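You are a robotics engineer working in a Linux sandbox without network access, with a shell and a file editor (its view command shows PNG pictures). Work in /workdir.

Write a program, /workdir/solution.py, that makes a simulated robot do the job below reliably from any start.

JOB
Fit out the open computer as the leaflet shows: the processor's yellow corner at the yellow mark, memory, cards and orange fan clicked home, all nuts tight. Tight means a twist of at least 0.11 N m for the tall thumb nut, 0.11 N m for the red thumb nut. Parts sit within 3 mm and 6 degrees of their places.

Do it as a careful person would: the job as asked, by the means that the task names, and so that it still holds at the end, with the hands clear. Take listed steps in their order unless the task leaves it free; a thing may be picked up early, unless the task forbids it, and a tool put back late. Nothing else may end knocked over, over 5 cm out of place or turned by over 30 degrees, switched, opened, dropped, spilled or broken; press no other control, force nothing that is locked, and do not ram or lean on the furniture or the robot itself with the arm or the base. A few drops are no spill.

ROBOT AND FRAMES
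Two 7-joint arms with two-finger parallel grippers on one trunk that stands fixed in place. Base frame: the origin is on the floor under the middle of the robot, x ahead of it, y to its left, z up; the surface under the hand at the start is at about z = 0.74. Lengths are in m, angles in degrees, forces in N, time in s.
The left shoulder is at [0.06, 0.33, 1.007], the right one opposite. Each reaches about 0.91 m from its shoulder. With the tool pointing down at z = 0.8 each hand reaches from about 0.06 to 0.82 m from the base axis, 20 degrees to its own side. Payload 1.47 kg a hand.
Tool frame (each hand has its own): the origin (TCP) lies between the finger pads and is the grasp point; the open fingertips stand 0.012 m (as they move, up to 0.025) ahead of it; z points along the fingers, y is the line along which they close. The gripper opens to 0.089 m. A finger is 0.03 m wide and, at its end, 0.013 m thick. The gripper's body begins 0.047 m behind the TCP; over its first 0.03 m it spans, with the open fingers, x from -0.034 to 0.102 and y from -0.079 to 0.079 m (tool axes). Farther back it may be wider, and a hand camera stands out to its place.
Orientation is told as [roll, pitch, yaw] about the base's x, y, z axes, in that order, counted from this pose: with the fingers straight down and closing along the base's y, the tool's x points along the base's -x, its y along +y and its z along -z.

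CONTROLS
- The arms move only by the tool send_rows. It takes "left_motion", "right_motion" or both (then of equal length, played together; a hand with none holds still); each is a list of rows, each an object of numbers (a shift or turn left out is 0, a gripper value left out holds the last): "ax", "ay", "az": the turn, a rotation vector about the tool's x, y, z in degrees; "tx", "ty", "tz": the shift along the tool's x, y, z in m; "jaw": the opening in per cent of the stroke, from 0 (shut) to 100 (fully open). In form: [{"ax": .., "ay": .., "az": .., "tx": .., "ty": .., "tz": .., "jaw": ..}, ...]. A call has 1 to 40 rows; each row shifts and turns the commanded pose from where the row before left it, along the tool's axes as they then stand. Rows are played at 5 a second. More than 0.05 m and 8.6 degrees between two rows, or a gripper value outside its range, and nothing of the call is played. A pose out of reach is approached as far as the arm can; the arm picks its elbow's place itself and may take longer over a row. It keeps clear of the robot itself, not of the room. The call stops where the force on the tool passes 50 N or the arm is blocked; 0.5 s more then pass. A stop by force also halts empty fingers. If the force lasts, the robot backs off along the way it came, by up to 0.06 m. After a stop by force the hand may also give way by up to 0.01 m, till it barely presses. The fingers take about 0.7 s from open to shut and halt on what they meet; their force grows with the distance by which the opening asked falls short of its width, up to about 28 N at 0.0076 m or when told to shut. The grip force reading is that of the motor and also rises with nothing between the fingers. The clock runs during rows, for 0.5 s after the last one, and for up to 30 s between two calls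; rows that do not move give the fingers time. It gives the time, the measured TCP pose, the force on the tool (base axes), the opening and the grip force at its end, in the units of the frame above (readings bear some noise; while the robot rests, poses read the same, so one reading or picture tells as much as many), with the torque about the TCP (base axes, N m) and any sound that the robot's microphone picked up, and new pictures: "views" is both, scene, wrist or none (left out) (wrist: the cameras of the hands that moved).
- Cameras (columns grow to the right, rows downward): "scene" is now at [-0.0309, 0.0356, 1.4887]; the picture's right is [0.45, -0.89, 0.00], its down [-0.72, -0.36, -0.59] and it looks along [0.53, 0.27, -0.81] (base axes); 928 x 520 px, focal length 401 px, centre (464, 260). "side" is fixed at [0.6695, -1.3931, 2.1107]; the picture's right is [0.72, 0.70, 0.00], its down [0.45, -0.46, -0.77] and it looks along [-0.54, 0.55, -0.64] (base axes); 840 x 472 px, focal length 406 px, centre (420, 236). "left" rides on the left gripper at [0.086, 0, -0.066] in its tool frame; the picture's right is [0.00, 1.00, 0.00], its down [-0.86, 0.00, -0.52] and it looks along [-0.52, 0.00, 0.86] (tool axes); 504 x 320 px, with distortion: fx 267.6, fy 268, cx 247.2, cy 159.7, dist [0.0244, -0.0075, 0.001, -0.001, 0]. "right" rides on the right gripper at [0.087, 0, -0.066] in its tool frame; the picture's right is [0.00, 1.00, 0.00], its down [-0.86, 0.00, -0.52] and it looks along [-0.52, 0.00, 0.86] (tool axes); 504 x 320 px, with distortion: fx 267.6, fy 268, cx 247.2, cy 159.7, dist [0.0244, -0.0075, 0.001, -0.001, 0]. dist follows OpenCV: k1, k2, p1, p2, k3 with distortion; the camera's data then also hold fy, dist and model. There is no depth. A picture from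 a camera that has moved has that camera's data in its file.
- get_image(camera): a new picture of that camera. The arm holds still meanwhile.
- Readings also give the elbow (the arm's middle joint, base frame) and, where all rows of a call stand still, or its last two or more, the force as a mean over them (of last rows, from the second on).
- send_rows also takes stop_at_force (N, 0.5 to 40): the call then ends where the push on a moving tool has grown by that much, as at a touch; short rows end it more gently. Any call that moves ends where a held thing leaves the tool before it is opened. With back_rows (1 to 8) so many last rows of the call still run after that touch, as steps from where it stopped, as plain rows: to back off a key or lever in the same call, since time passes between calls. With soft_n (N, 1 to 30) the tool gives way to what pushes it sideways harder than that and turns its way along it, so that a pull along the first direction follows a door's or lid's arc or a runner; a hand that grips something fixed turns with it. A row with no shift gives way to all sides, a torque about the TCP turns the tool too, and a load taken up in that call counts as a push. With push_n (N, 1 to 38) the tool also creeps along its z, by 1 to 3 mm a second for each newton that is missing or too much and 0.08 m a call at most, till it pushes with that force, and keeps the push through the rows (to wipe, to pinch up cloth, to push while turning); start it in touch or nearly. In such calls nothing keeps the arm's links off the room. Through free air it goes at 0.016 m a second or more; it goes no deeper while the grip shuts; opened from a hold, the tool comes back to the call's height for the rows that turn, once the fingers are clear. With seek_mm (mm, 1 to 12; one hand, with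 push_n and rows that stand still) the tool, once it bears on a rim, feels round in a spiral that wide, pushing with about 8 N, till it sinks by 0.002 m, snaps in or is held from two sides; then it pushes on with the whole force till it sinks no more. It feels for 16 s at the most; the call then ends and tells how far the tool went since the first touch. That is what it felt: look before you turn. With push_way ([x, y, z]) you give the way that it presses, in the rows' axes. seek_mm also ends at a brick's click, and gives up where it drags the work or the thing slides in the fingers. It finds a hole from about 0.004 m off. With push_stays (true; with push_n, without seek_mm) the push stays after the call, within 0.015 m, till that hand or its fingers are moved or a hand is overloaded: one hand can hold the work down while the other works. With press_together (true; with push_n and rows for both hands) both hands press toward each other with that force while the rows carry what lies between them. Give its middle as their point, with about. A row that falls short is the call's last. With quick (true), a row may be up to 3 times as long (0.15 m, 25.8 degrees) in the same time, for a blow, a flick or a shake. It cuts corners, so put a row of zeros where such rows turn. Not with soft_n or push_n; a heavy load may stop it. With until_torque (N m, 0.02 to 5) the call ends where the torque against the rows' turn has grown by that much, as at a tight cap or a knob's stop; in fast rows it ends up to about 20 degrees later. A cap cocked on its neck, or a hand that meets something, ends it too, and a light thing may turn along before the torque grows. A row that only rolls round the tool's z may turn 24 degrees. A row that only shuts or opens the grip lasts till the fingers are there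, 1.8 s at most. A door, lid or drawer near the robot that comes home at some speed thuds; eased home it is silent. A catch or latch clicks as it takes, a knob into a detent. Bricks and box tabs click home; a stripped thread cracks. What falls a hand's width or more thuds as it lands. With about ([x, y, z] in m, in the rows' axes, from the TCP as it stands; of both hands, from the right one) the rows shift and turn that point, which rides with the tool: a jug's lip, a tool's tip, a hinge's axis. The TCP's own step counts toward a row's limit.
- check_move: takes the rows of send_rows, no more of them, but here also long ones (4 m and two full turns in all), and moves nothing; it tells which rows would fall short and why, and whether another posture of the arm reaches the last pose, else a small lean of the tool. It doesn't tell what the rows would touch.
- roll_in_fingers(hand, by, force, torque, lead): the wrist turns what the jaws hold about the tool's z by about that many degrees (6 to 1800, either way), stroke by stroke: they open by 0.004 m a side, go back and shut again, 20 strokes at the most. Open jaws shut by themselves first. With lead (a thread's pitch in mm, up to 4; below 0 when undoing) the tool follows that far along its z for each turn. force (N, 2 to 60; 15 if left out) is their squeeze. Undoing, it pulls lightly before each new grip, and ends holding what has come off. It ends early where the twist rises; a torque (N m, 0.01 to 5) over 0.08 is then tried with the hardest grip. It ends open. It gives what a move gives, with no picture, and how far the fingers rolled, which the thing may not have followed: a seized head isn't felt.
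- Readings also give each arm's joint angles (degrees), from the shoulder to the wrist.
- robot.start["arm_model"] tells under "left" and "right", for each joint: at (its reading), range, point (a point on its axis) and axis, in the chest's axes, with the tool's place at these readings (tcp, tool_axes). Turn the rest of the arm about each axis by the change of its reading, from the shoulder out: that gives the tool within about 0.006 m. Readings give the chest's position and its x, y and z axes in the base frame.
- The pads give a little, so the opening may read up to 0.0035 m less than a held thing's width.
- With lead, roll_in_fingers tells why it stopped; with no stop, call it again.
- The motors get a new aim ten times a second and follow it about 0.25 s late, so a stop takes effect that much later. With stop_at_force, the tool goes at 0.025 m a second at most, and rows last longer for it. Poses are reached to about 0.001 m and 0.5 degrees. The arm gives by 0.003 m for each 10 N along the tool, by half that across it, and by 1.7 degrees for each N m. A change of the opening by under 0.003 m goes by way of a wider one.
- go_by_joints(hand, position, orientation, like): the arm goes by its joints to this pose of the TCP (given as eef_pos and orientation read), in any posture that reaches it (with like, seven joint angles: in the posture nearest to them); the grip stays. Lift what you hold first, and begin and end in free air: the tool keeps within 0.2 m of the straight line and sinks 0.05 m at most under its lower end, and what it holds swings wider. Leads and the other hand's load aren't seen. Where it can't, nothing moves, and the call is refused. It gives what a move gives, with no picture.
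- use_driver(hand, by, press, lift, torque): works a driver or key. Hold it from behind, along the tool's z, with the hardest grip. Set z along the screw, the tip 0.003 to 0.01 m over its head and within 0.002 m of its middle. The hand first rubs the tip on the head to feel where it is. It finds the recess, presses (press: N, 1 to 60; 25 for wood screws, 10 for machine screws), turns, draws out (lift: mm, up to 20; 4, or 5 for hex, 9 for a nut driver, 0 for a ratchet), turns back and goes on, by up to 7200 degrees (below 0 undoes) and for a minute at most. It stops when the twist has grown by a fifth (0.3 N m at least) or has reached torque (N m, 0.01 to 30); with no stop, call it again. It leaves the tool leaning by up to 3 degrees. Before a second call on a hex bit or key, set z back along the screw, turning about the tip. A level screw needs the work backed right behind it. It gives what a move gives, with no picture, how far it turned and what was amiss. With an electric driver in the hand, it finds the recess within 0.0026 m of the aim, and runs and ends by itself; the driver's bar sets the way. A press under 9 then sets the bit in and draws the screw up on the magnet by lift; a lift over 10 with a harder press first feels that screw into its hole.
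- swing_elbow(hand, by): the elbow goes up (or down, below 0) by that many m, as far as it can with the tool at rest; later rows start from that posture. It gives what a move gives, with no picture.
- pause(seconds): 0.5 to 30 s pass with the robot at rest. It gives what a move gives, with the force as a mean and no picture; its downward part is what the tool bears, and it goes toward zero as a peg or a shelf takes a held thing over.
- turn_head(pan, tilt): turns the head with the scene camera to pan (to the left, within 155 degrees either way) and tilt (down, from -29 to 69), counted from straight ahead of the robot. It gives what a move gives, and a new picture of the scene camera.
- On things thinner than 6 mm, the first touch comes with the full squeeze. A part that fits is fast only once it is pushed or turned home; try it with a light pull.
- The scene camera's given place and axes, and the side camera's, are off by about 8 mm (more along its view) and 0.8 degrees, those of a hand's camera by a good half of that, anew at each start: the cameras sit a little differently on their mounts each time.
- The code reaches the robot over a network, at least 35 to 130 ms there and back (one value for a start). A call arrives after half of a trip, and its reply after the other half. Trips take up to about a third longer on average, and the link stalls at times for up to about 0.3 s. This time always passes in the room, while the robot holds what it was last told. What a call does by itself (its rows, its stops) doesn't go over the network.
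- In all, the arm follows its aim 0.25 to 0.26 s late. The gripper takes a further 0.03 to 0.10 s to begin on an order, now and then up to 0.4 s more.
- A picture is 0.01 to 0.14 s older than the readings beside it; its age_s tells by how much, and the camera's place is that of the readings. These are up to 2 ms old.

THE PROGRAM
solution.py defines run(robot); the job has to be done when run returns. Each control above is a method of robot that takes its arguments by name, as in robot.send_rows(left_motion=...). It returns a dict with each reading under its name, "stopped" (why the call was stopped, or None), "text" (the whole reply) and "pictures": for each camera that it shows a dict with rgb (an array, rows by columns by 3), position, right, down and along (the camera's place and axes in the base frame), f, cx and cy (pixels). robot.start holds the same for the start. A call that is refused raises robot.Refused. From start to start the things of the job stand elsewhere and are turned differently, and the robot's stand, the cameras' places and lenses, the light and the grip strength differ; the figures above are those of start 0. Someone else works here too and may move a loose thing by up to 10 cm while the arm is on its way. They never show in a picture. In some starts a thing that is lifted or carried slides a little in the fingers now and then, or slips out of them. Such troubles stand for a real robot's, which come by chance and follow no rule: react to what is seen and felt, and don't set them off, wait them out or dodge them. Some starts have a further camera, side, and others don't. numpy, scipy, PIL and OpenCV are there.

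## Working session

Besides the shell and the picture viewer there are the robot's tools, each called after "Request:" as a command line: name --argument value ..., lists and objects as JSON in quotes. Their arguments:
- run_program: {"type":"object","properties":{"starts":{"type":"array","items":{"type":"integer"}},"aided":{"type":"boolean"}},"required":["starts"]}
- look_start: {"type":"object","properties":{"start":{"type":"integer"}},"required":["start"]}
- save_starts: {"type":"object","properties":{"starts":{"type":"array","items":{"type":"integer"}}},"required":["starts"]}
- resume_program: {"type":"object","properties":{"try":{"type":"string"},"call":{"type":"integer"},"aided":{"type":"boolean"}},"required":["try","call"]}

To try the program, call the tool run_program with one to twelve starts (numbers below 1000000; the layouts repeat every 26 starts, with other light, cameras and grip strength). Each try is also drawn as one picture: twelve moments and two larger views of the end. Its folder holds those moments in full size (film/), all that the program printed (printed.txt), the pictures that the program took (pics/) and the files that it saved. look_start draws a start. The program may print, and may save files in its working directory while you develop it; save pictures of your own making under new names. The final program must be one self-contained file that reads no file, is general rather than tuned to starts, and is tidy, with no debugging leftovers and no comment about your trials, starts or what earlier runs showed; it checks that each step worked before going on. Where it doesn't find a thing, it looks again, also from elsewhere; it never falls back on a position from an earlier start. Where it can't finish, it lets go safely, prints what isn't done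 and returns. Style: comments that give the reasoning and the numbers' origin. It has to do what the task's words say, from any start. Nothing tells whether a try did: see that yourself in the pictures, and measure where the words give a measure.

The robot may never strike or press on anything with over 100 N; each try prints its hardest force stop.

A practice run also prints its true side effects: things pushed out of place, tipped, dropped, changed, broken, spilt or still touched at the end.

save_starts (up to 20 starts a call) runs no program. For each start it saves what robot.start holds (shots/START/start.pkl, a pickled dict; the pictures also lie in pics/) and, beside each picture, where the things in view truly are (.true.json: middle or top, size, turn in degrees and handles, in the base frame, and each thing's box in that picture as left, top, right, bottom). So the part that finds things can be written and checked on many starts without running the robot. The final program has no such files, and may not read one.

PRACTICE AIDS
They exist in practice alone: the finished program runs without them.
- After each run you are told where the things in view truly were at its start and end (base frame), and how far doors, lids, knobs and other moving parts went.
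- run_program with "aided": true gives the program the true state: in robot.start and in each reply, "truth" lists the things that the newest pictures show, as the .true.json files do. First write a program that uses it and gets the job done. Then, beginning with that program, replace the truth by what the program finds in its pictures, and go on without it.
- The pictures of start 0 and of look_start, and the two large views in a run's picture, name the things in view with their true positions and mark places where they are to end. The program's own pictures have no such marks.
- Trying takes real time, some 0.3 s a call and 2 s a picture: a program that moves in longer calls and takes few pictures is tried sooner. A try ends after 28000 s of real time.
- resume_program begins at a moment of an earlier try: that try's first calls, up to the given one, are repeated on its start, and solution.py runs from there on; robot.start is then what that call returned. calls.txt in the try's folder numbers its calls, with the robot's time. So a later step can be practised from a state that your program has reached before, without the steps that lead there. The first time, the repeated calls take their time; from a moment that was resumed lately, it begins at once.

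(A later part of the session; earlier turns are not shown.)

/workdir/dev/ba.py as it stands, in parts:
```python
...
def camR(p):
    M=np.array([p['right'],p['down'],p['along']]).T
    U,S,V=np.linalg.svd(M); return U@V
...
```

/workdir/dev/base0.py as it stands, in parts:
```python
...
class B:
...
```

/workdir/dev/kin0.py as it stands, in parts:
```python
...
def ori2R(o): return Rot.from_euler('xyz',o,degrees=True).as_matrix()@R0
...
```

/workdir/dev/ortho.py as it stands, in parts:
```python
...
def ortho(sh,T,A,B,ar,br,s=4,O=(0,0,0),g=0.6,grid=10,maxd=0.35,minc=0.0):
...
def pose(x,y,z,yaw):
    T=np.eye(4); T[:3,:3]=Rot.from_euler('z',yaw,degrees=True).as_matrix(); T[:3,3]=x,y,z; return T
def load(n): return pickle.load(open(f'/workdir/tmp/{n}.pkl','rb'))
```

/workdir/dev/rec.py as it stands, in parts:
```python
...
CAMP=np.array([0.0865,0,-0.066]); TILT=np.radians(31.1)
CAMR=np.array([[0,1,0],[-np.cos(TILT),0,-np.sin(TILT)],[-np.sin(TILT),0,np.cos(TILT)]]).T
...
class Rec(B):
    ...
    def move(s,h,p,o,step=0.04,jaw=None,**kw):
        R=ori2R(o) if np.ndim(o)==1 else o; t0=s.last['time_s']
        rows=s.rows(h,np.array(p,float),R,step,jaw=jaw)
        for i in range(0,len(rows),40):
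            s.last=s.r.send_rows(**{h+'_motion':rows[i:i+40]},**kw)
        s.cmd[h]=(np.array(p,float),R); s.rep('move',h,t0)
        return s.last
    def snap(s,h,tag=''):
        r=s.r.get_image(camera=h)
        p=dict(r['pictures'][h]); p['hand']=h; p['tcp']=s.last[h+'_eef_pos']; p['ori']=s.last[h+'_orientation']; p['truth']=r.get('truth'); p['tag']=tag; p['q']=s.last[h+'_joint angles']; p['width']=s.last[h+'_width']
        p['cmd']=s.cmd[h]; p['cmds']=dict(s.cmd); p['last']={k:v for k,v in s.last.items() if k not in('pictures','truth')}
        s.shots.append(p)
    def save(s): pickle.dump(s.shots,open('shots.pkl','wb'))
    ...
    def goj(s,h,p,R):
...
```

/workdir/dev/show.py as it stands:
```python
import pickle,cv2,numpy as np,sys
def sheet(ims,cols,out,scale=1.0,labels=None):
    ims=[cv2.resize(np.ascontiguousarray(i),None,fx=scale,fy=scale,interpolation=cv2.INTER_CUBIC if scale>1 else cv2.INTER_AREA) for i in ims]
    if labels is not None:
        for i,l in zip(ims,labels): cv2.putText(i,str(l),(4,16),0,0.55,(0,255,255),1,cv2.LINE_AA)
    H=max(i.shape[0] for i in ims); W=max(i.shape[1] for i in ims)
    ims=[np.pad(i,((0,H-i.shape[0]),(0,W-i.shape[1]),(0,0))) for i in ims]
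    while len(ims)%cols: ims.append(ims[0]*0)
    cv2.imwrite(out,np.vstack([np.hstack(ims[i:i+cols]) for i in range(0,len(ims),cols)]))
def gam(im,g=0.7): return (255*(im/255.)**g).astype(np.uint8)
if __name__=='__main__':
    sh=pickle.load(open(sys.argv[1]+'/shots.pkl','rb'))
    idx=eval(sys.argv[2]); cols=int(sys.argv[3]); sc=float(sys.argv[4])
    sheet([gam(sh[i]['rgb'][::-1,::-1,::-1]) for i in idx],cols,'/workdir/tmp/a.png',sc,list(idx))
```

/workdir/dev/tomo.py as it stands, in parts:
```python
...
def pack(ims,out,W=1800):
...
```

View /workdir/tmp/a.png

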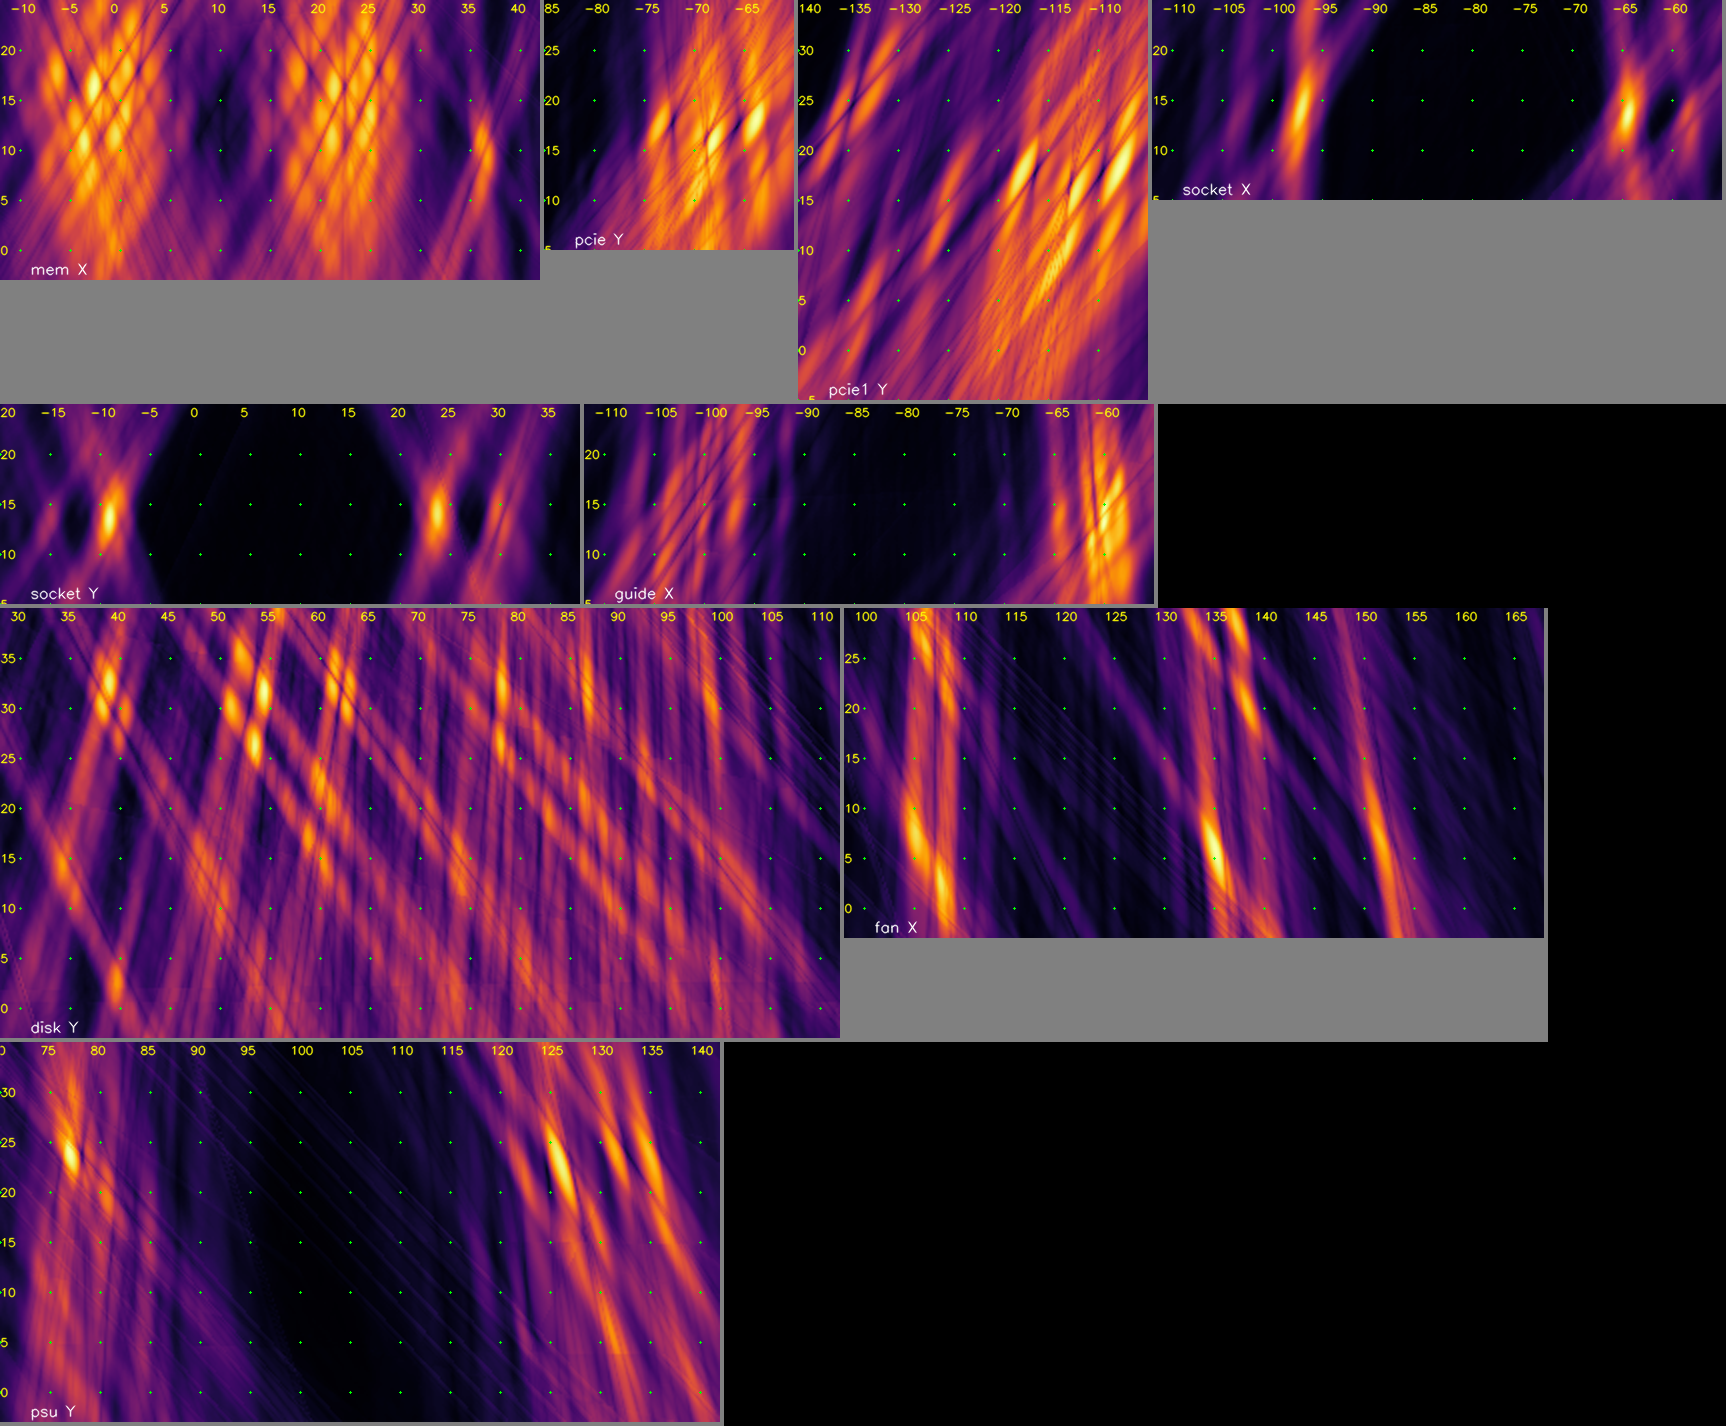

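```bash
cd /workdir
cat > solution.py <<'EOF'
import sys; sys.path.insert(0,'/workdir/dev')
from rec import *
def run(robot):
    b=Rec(robot)
    b.goj('right',[0.40,-0.2,1.05],[0,0,90])
    b.goj('left',[0.4,0.25,1.0],[0,0,90])
    def aim(T,yaw,pitch,d):
        R=ori2R([0,pitch,yaw]); al=R@CAMR[:,2]-0.1*R@CAMR[:,1]; al/=np.linalg.norm(al)
        return np.array(T)-al*d-R@CAMP,R
    b.goj('right',*aim([0.4,0.25,1.06],90,-55,0.3))
    for yaw in (90,135,180,270):
        b.goj('left',[0.4,0.25,1.0],[0,0,yaw]); b.snap('right')
    b.goj('right',*aim([0.4,0.25,1.01],90,-55,0.17))
    for yaw in (270,180):
        b.goj('left',[0.4,0.25,1.0],[0,0,yaw])
        for jaw in (100,45,0):
            b.move('left',*b.cmd['left'],jaw=jaw); b.snap('right'); b.snap('left')
    b.goj('right',[0.40,-0.2,1.05],[0,0,90])
    b.move('left',*b.cmd['left'],jaw=100)
    b.goj('left',[0.5,0.4,1.05],[0,-35,0])
    for x,z in ((0.775,1.02),(0.745,0.955),(0.70,0.885)):
        for y in (0.52,0.42,0.32):
            if z<0.9 and y>0.5: continue
            b.move('left',[x-0.05,y,z+0.02],[0,-35,0]); b.move('left',[x,y,z],[0,-35,0],stop_at_force=4); b.snap('left')
            if b.last['stopped']: b.cmd['left']=B.pose(b,'left')
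            b.move('left',[x-0.05,y,z+0.02],[0,-35,0])
    b.save()
EOF
```

```text
(no output)
```

Request:
run_program --starts '[11]'

```text
start 11: the program ran to its end; ended at 93 s after 67 calls; force stops 0; side effects: none; picture: runs/010_start11/film.png
truly, at the start (base frame, m): open computer case middle [0.474, 0.33, 0.787], turned -92.0 degrees; processor middle [0.735, -0.045, 0.742], turned -155.0 degrees; heat sink middle [0.531, 0.114, 0.757], turned 2.0 degrees; disk drive middle [0.569, 0.608, 0.787], turned -91.0 degrees; disk drive middle [0.611, 0.607, 0.787], turned -91.0 degrees; disk drive middle [0.653, 0.606, 0.787], turned -91.0 degrees; clamp bar middle [0.43, 0.773, 0.745], turned 107.0 degrees; case fan middle [0.366, 0.117, 0.77], turned -87.0 degrees; case fan middle [0.391, 0.035, 0.77], turned -71.0 degrees; power supply middle [0.49, -0.018, 0.781], turned 89.0 degrees; tall thumb nut middle [0.772, 0.115, 0.763], turned 23.0 degrees; tall thumb nut middle [0.728, 0.178, 0.763], turned -135.0 degrees; orange fan middle [0.571, 0.008, 0.749], turned -92.0 degrees; memory stick middle [0.401, 0.61, 0.768], turned -1.0 degrees; memory stick middle [0.443, 0.61, 0.768], turned -1.0 degrees; graphics card middle [0.52, 0.616, 0.784], turned -91.0 degrees
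truly, at the end (base frame, m): open computer case middle [0.474, 0.33, 0.787], turned -92.0 degrees; processor middle [0.735, -0.045, 0.742], turned -155.0 degrees; heat sink middle [0.531, 0.114, 0.757], turned 2.0 degrees; disk drive middle [0.569, 0.608, 0.787], turned -91.0 degrees; disk drive middle [0.611, 0.607, 0.787], turned -91.0 degrees; disk drive middle [0.653, 0.606, 0.787], turned -91.0 degrees; clamp bar middle [0.43, 0.773, 0.745], turned 107.0 degrees; case fan middle [0.366, 0.117, 0.77], turned -87.0 degrees; case fan middle [0.391, 0.035, 0.77], turned -71.0 degrees; power supply middle [0.49, -0.018, 0.781], turned 89.0 degrees; tall thumb nut middle [0.772, 0.115, 0.763], turned 23.0 degrees; tall thumb nut middle [0.728, 0.178, 0.763], turned -135.0 degrees; orange fan middle [0.571, 0.008, 0.749], turned -92.0 degrees; memory stick middle [0.401, 0.61, 0.768], turned -1.0 degrees; memory stick middle [0.443, 0.61, 0.768], turned -1.0 degrees; graphics card middle [0.52, 0.616, 0.784], turned -91.0 degrees
```

```bash
cd /workdir; grep -v None runs/010_start11/log.txt | cut -c1-250; python3 dev/show.py runs/010_start11 "[0,1,2,3,4,6,8,10,12,14,7,9]" 3 1.2; cp tmp/a.png tmp/b.png; python3 dev/show.py runs/010_start11 "[16,18,19,21,22,23]" 3 1.3
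```

```text
(no output)
```

View /workdir/tmp/b.png

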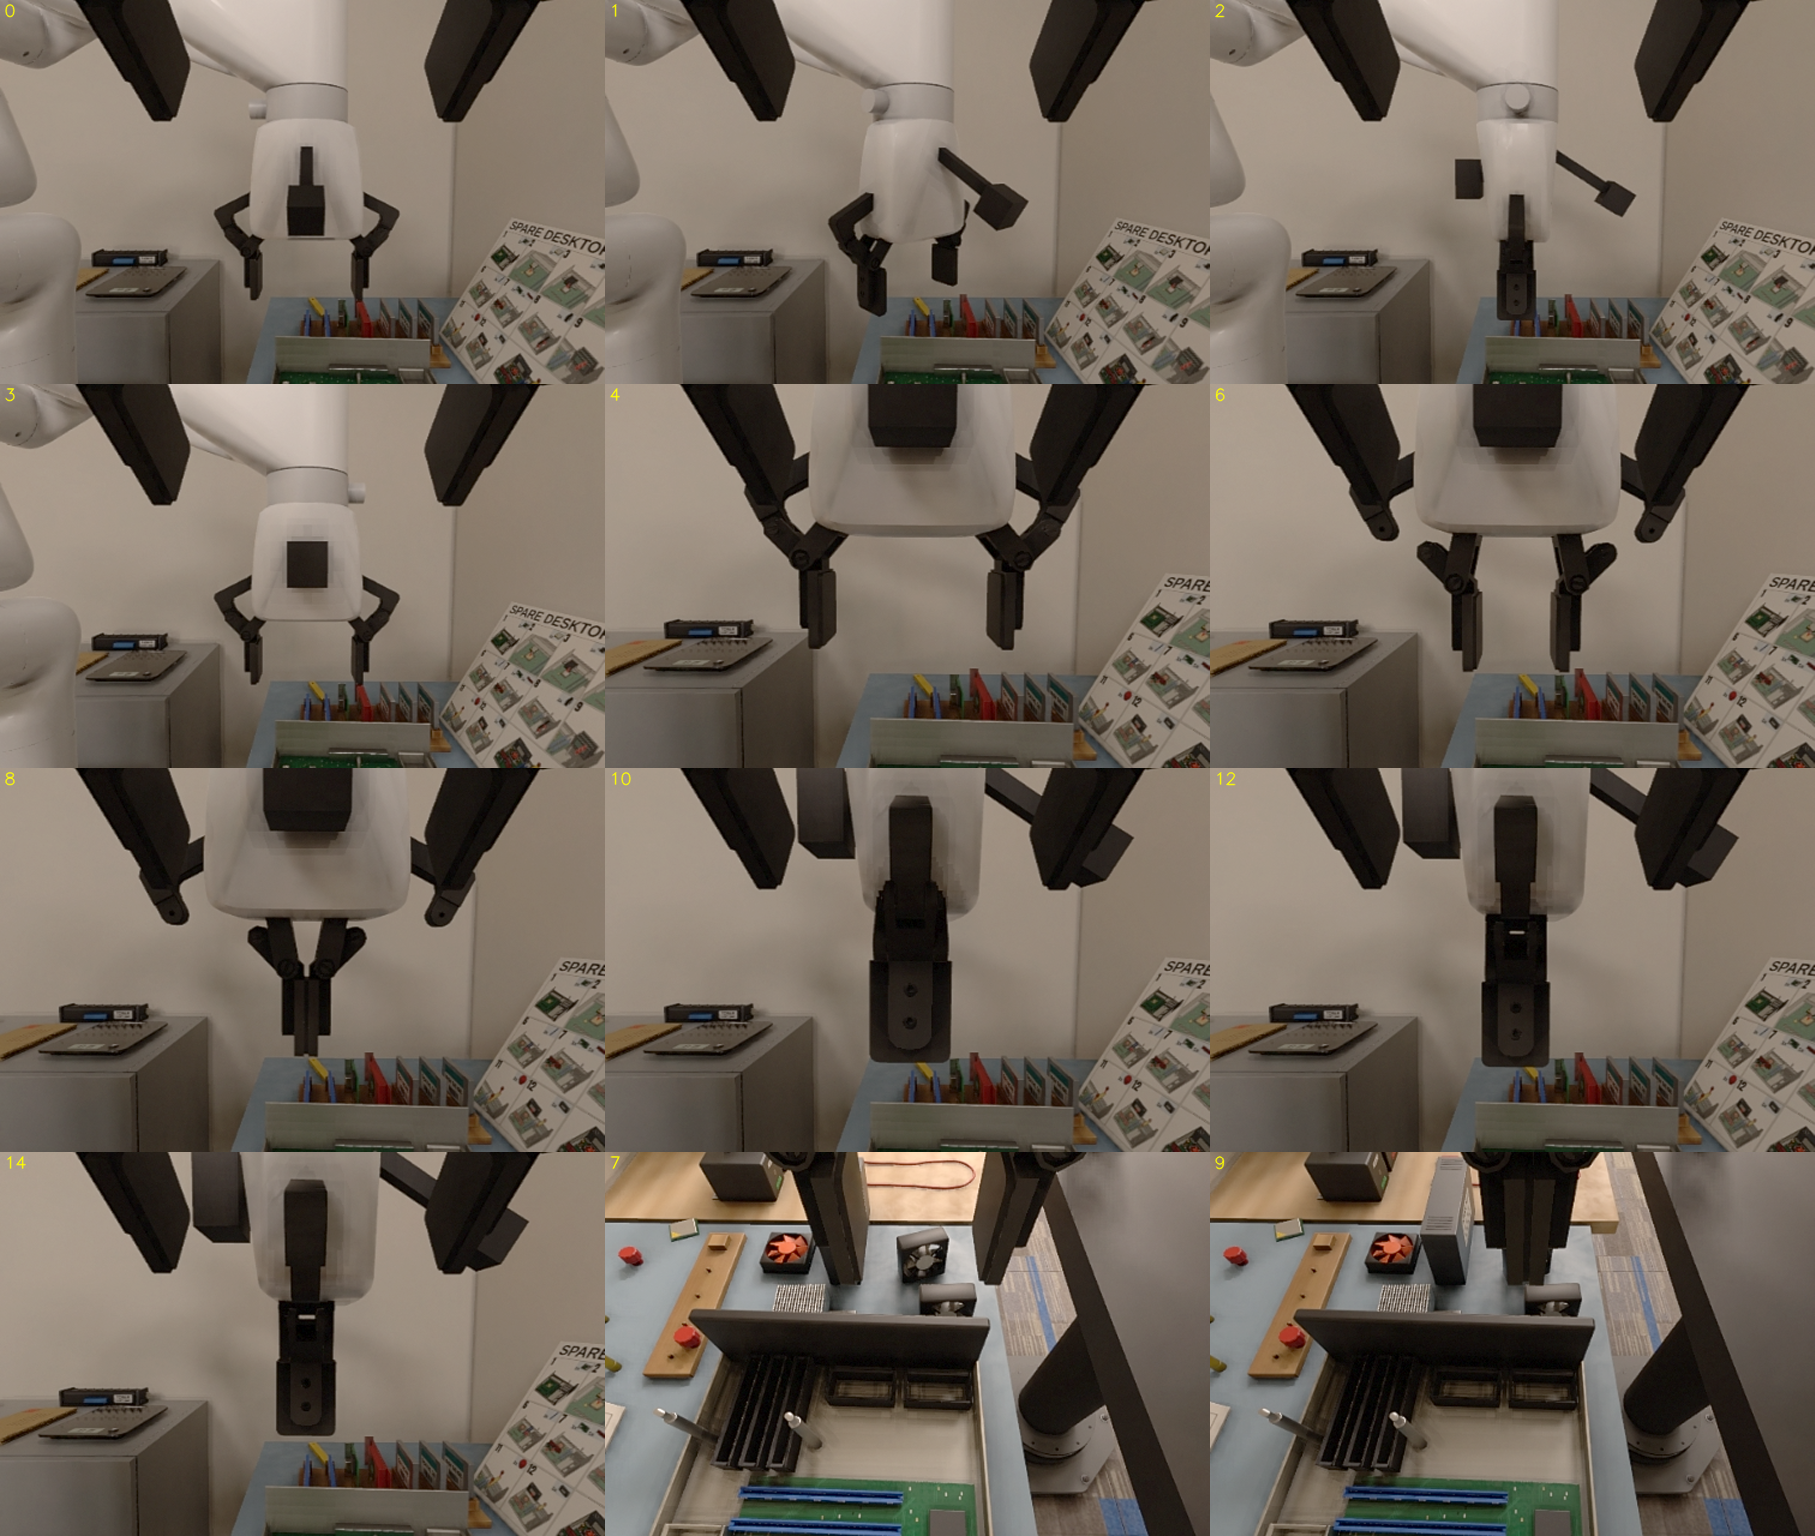

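View /workdir/tmp/a.png

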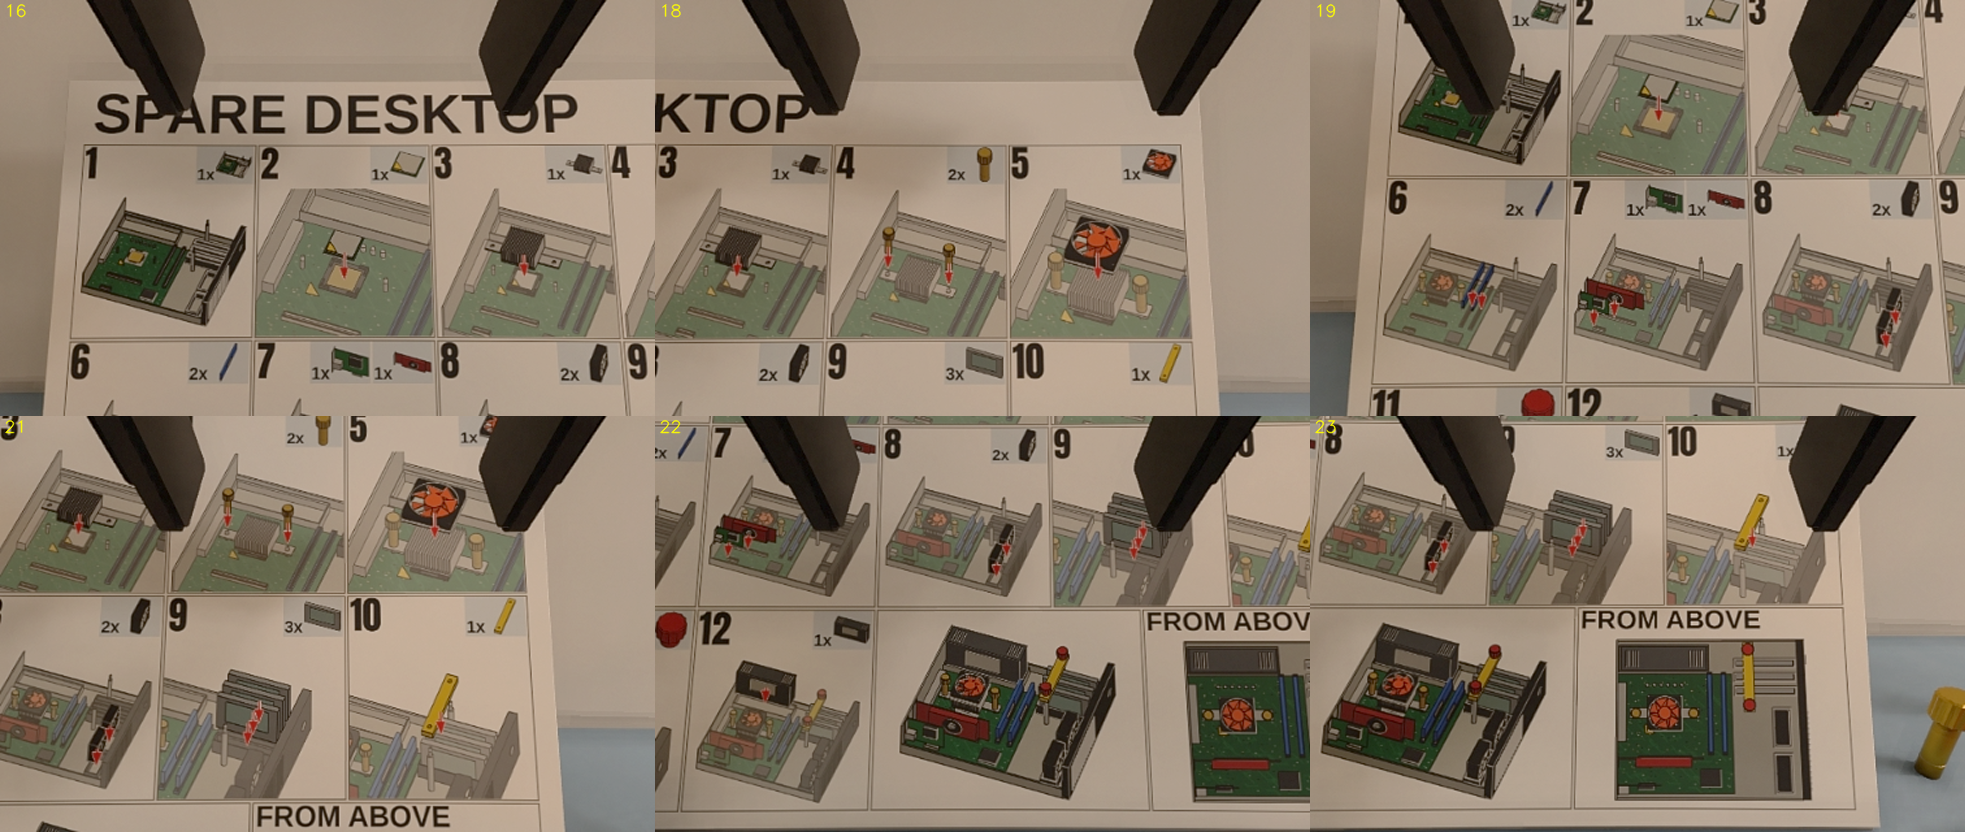

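```bash
cd /workdir; python3 - <<'EOF'
import sys; sys.path.insert(0,'/workdir/dev')
from tomo import *
from ba import camR,ori2R
sh=pickle.load(open('runs/010_start11/shots.pkl','rb'))
def tool(p):
    T=np.eye(4); T[:3,:3]=ori2R(p['last']['left_orientation']); T[:3,3]=p['last']['left_eef_pos']; return T
for p in sh: p['R']=camR(p); p['P']=p['position']
ims=[ortho([sh[2]],tool(sh[2]),(1,0,0),(0,0,-1),(-70,115),(-30,190),3,g=0.5,maxd=1),
ortho([sh[3]],tool(sh[3]),(0,1,0),(0,0,-1),(-100,100),(-30,190),3,g=0.5,maxd=1),
ortho([sh[0]],tool(sh[0]),(0,1,0),(0,0,-1),(-50,50),(30,130),3,O=(86,0,0),g=0.5,maxd=1),
ortho([sh[8]],tool(sh[8]),(0,1,0),(0,0,-1),(-40,85),(-30,70),5,O=(-8,0,0),g=0.4,maxd=1),
ortho([sh[4]],tool(sh[4]),(0,1,0),(0,0,-1),(20,90),(-30,70),5,O=(-8,0,0),g=0.4,maxd=1),
ortho([sh[14]],tool(sh[14]),(1,0,0),(0,0,-1),(-35,35),(-30,70),5,O=(0,-6,0),g=0.4,maxd=1)]
pack(ims,'tmp/a.png',1500)
print([(p['last']['left_width']) for p in sh[4:16:2]])
EOF
```

```text
Traceback (most recent call last):
  File "<stdin>", line 10, in <module>
  File "/workdir/dev/ortho.py", line 17, in ortho
    L=np.array(L); L.sort(axis=0); cnt=(~np.isnan(L[...,0])).sum(0)
                                                  ~^^^^^^^
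IndexError: index 0 is out of bounds for axis 0 with size 0
```

View /workdir/tmp/a.png

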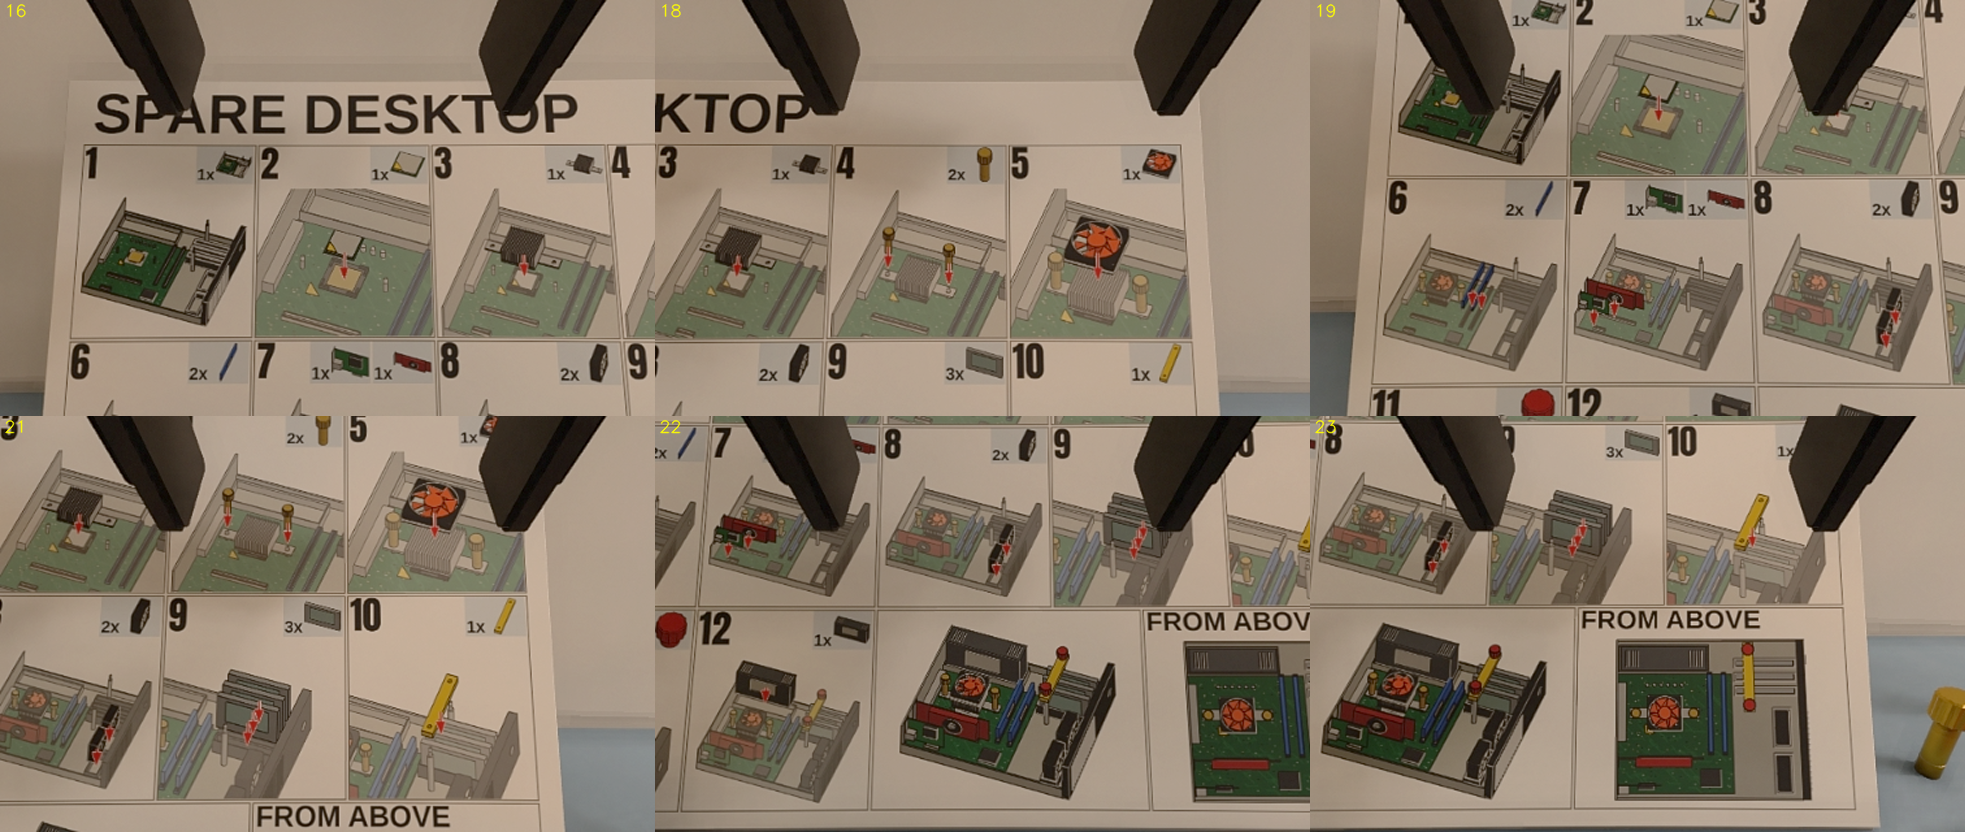

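```bash
cd /workdir
python3 - <<'EOF'
import sys; sys.path.insert(0,'/workdir/dev')
from tomo import *
from ba import camR,ori2R
sh=pickle.load(open('runs/010_start11/shots.pkl','rb'))
def tool(p):
    T=np.eye(4); T[:3,:3]=ori2R(p['last']['left_orientation']); T[:3,3]=p['last']['left_eef_pos']; return T
for p in sh: p['R']=camR(p); p['P']=p['position']
k=dict(maxd=1,minc=-2)
ims=[ortho([sh[2]],tool(sh[2]),(1,0,0),(0,0,-1),(-70,115),(-30,170),3,g=0.5,**k),
ortho([sh[3]],tool(sh[3]),(0,1,0),(0,0,-1),(-100,100),(-30,170),3,g=0.5,**k),
ortho([sh[8]],tool(sh[8]),(0,1,0),(0,0,-1),(-40,85),(-30,70),5,O=(-8,0,0),g=0.4,**k),
ortho([sh[14]],tool(sh[14]),(1,0,0),(0,0,-1),(-35,35),(-30,70),5,O=(0,-6,0),g=0.4,**k)]
pack(ims,'tmp/d.png',1200)
print([(p['last']['left_width']) for p in sh[4:16:2]])
EOF
```

```text
[0.0888, 0.0399, 0.0001, 0.0891, 0.0405, 0.0]
```

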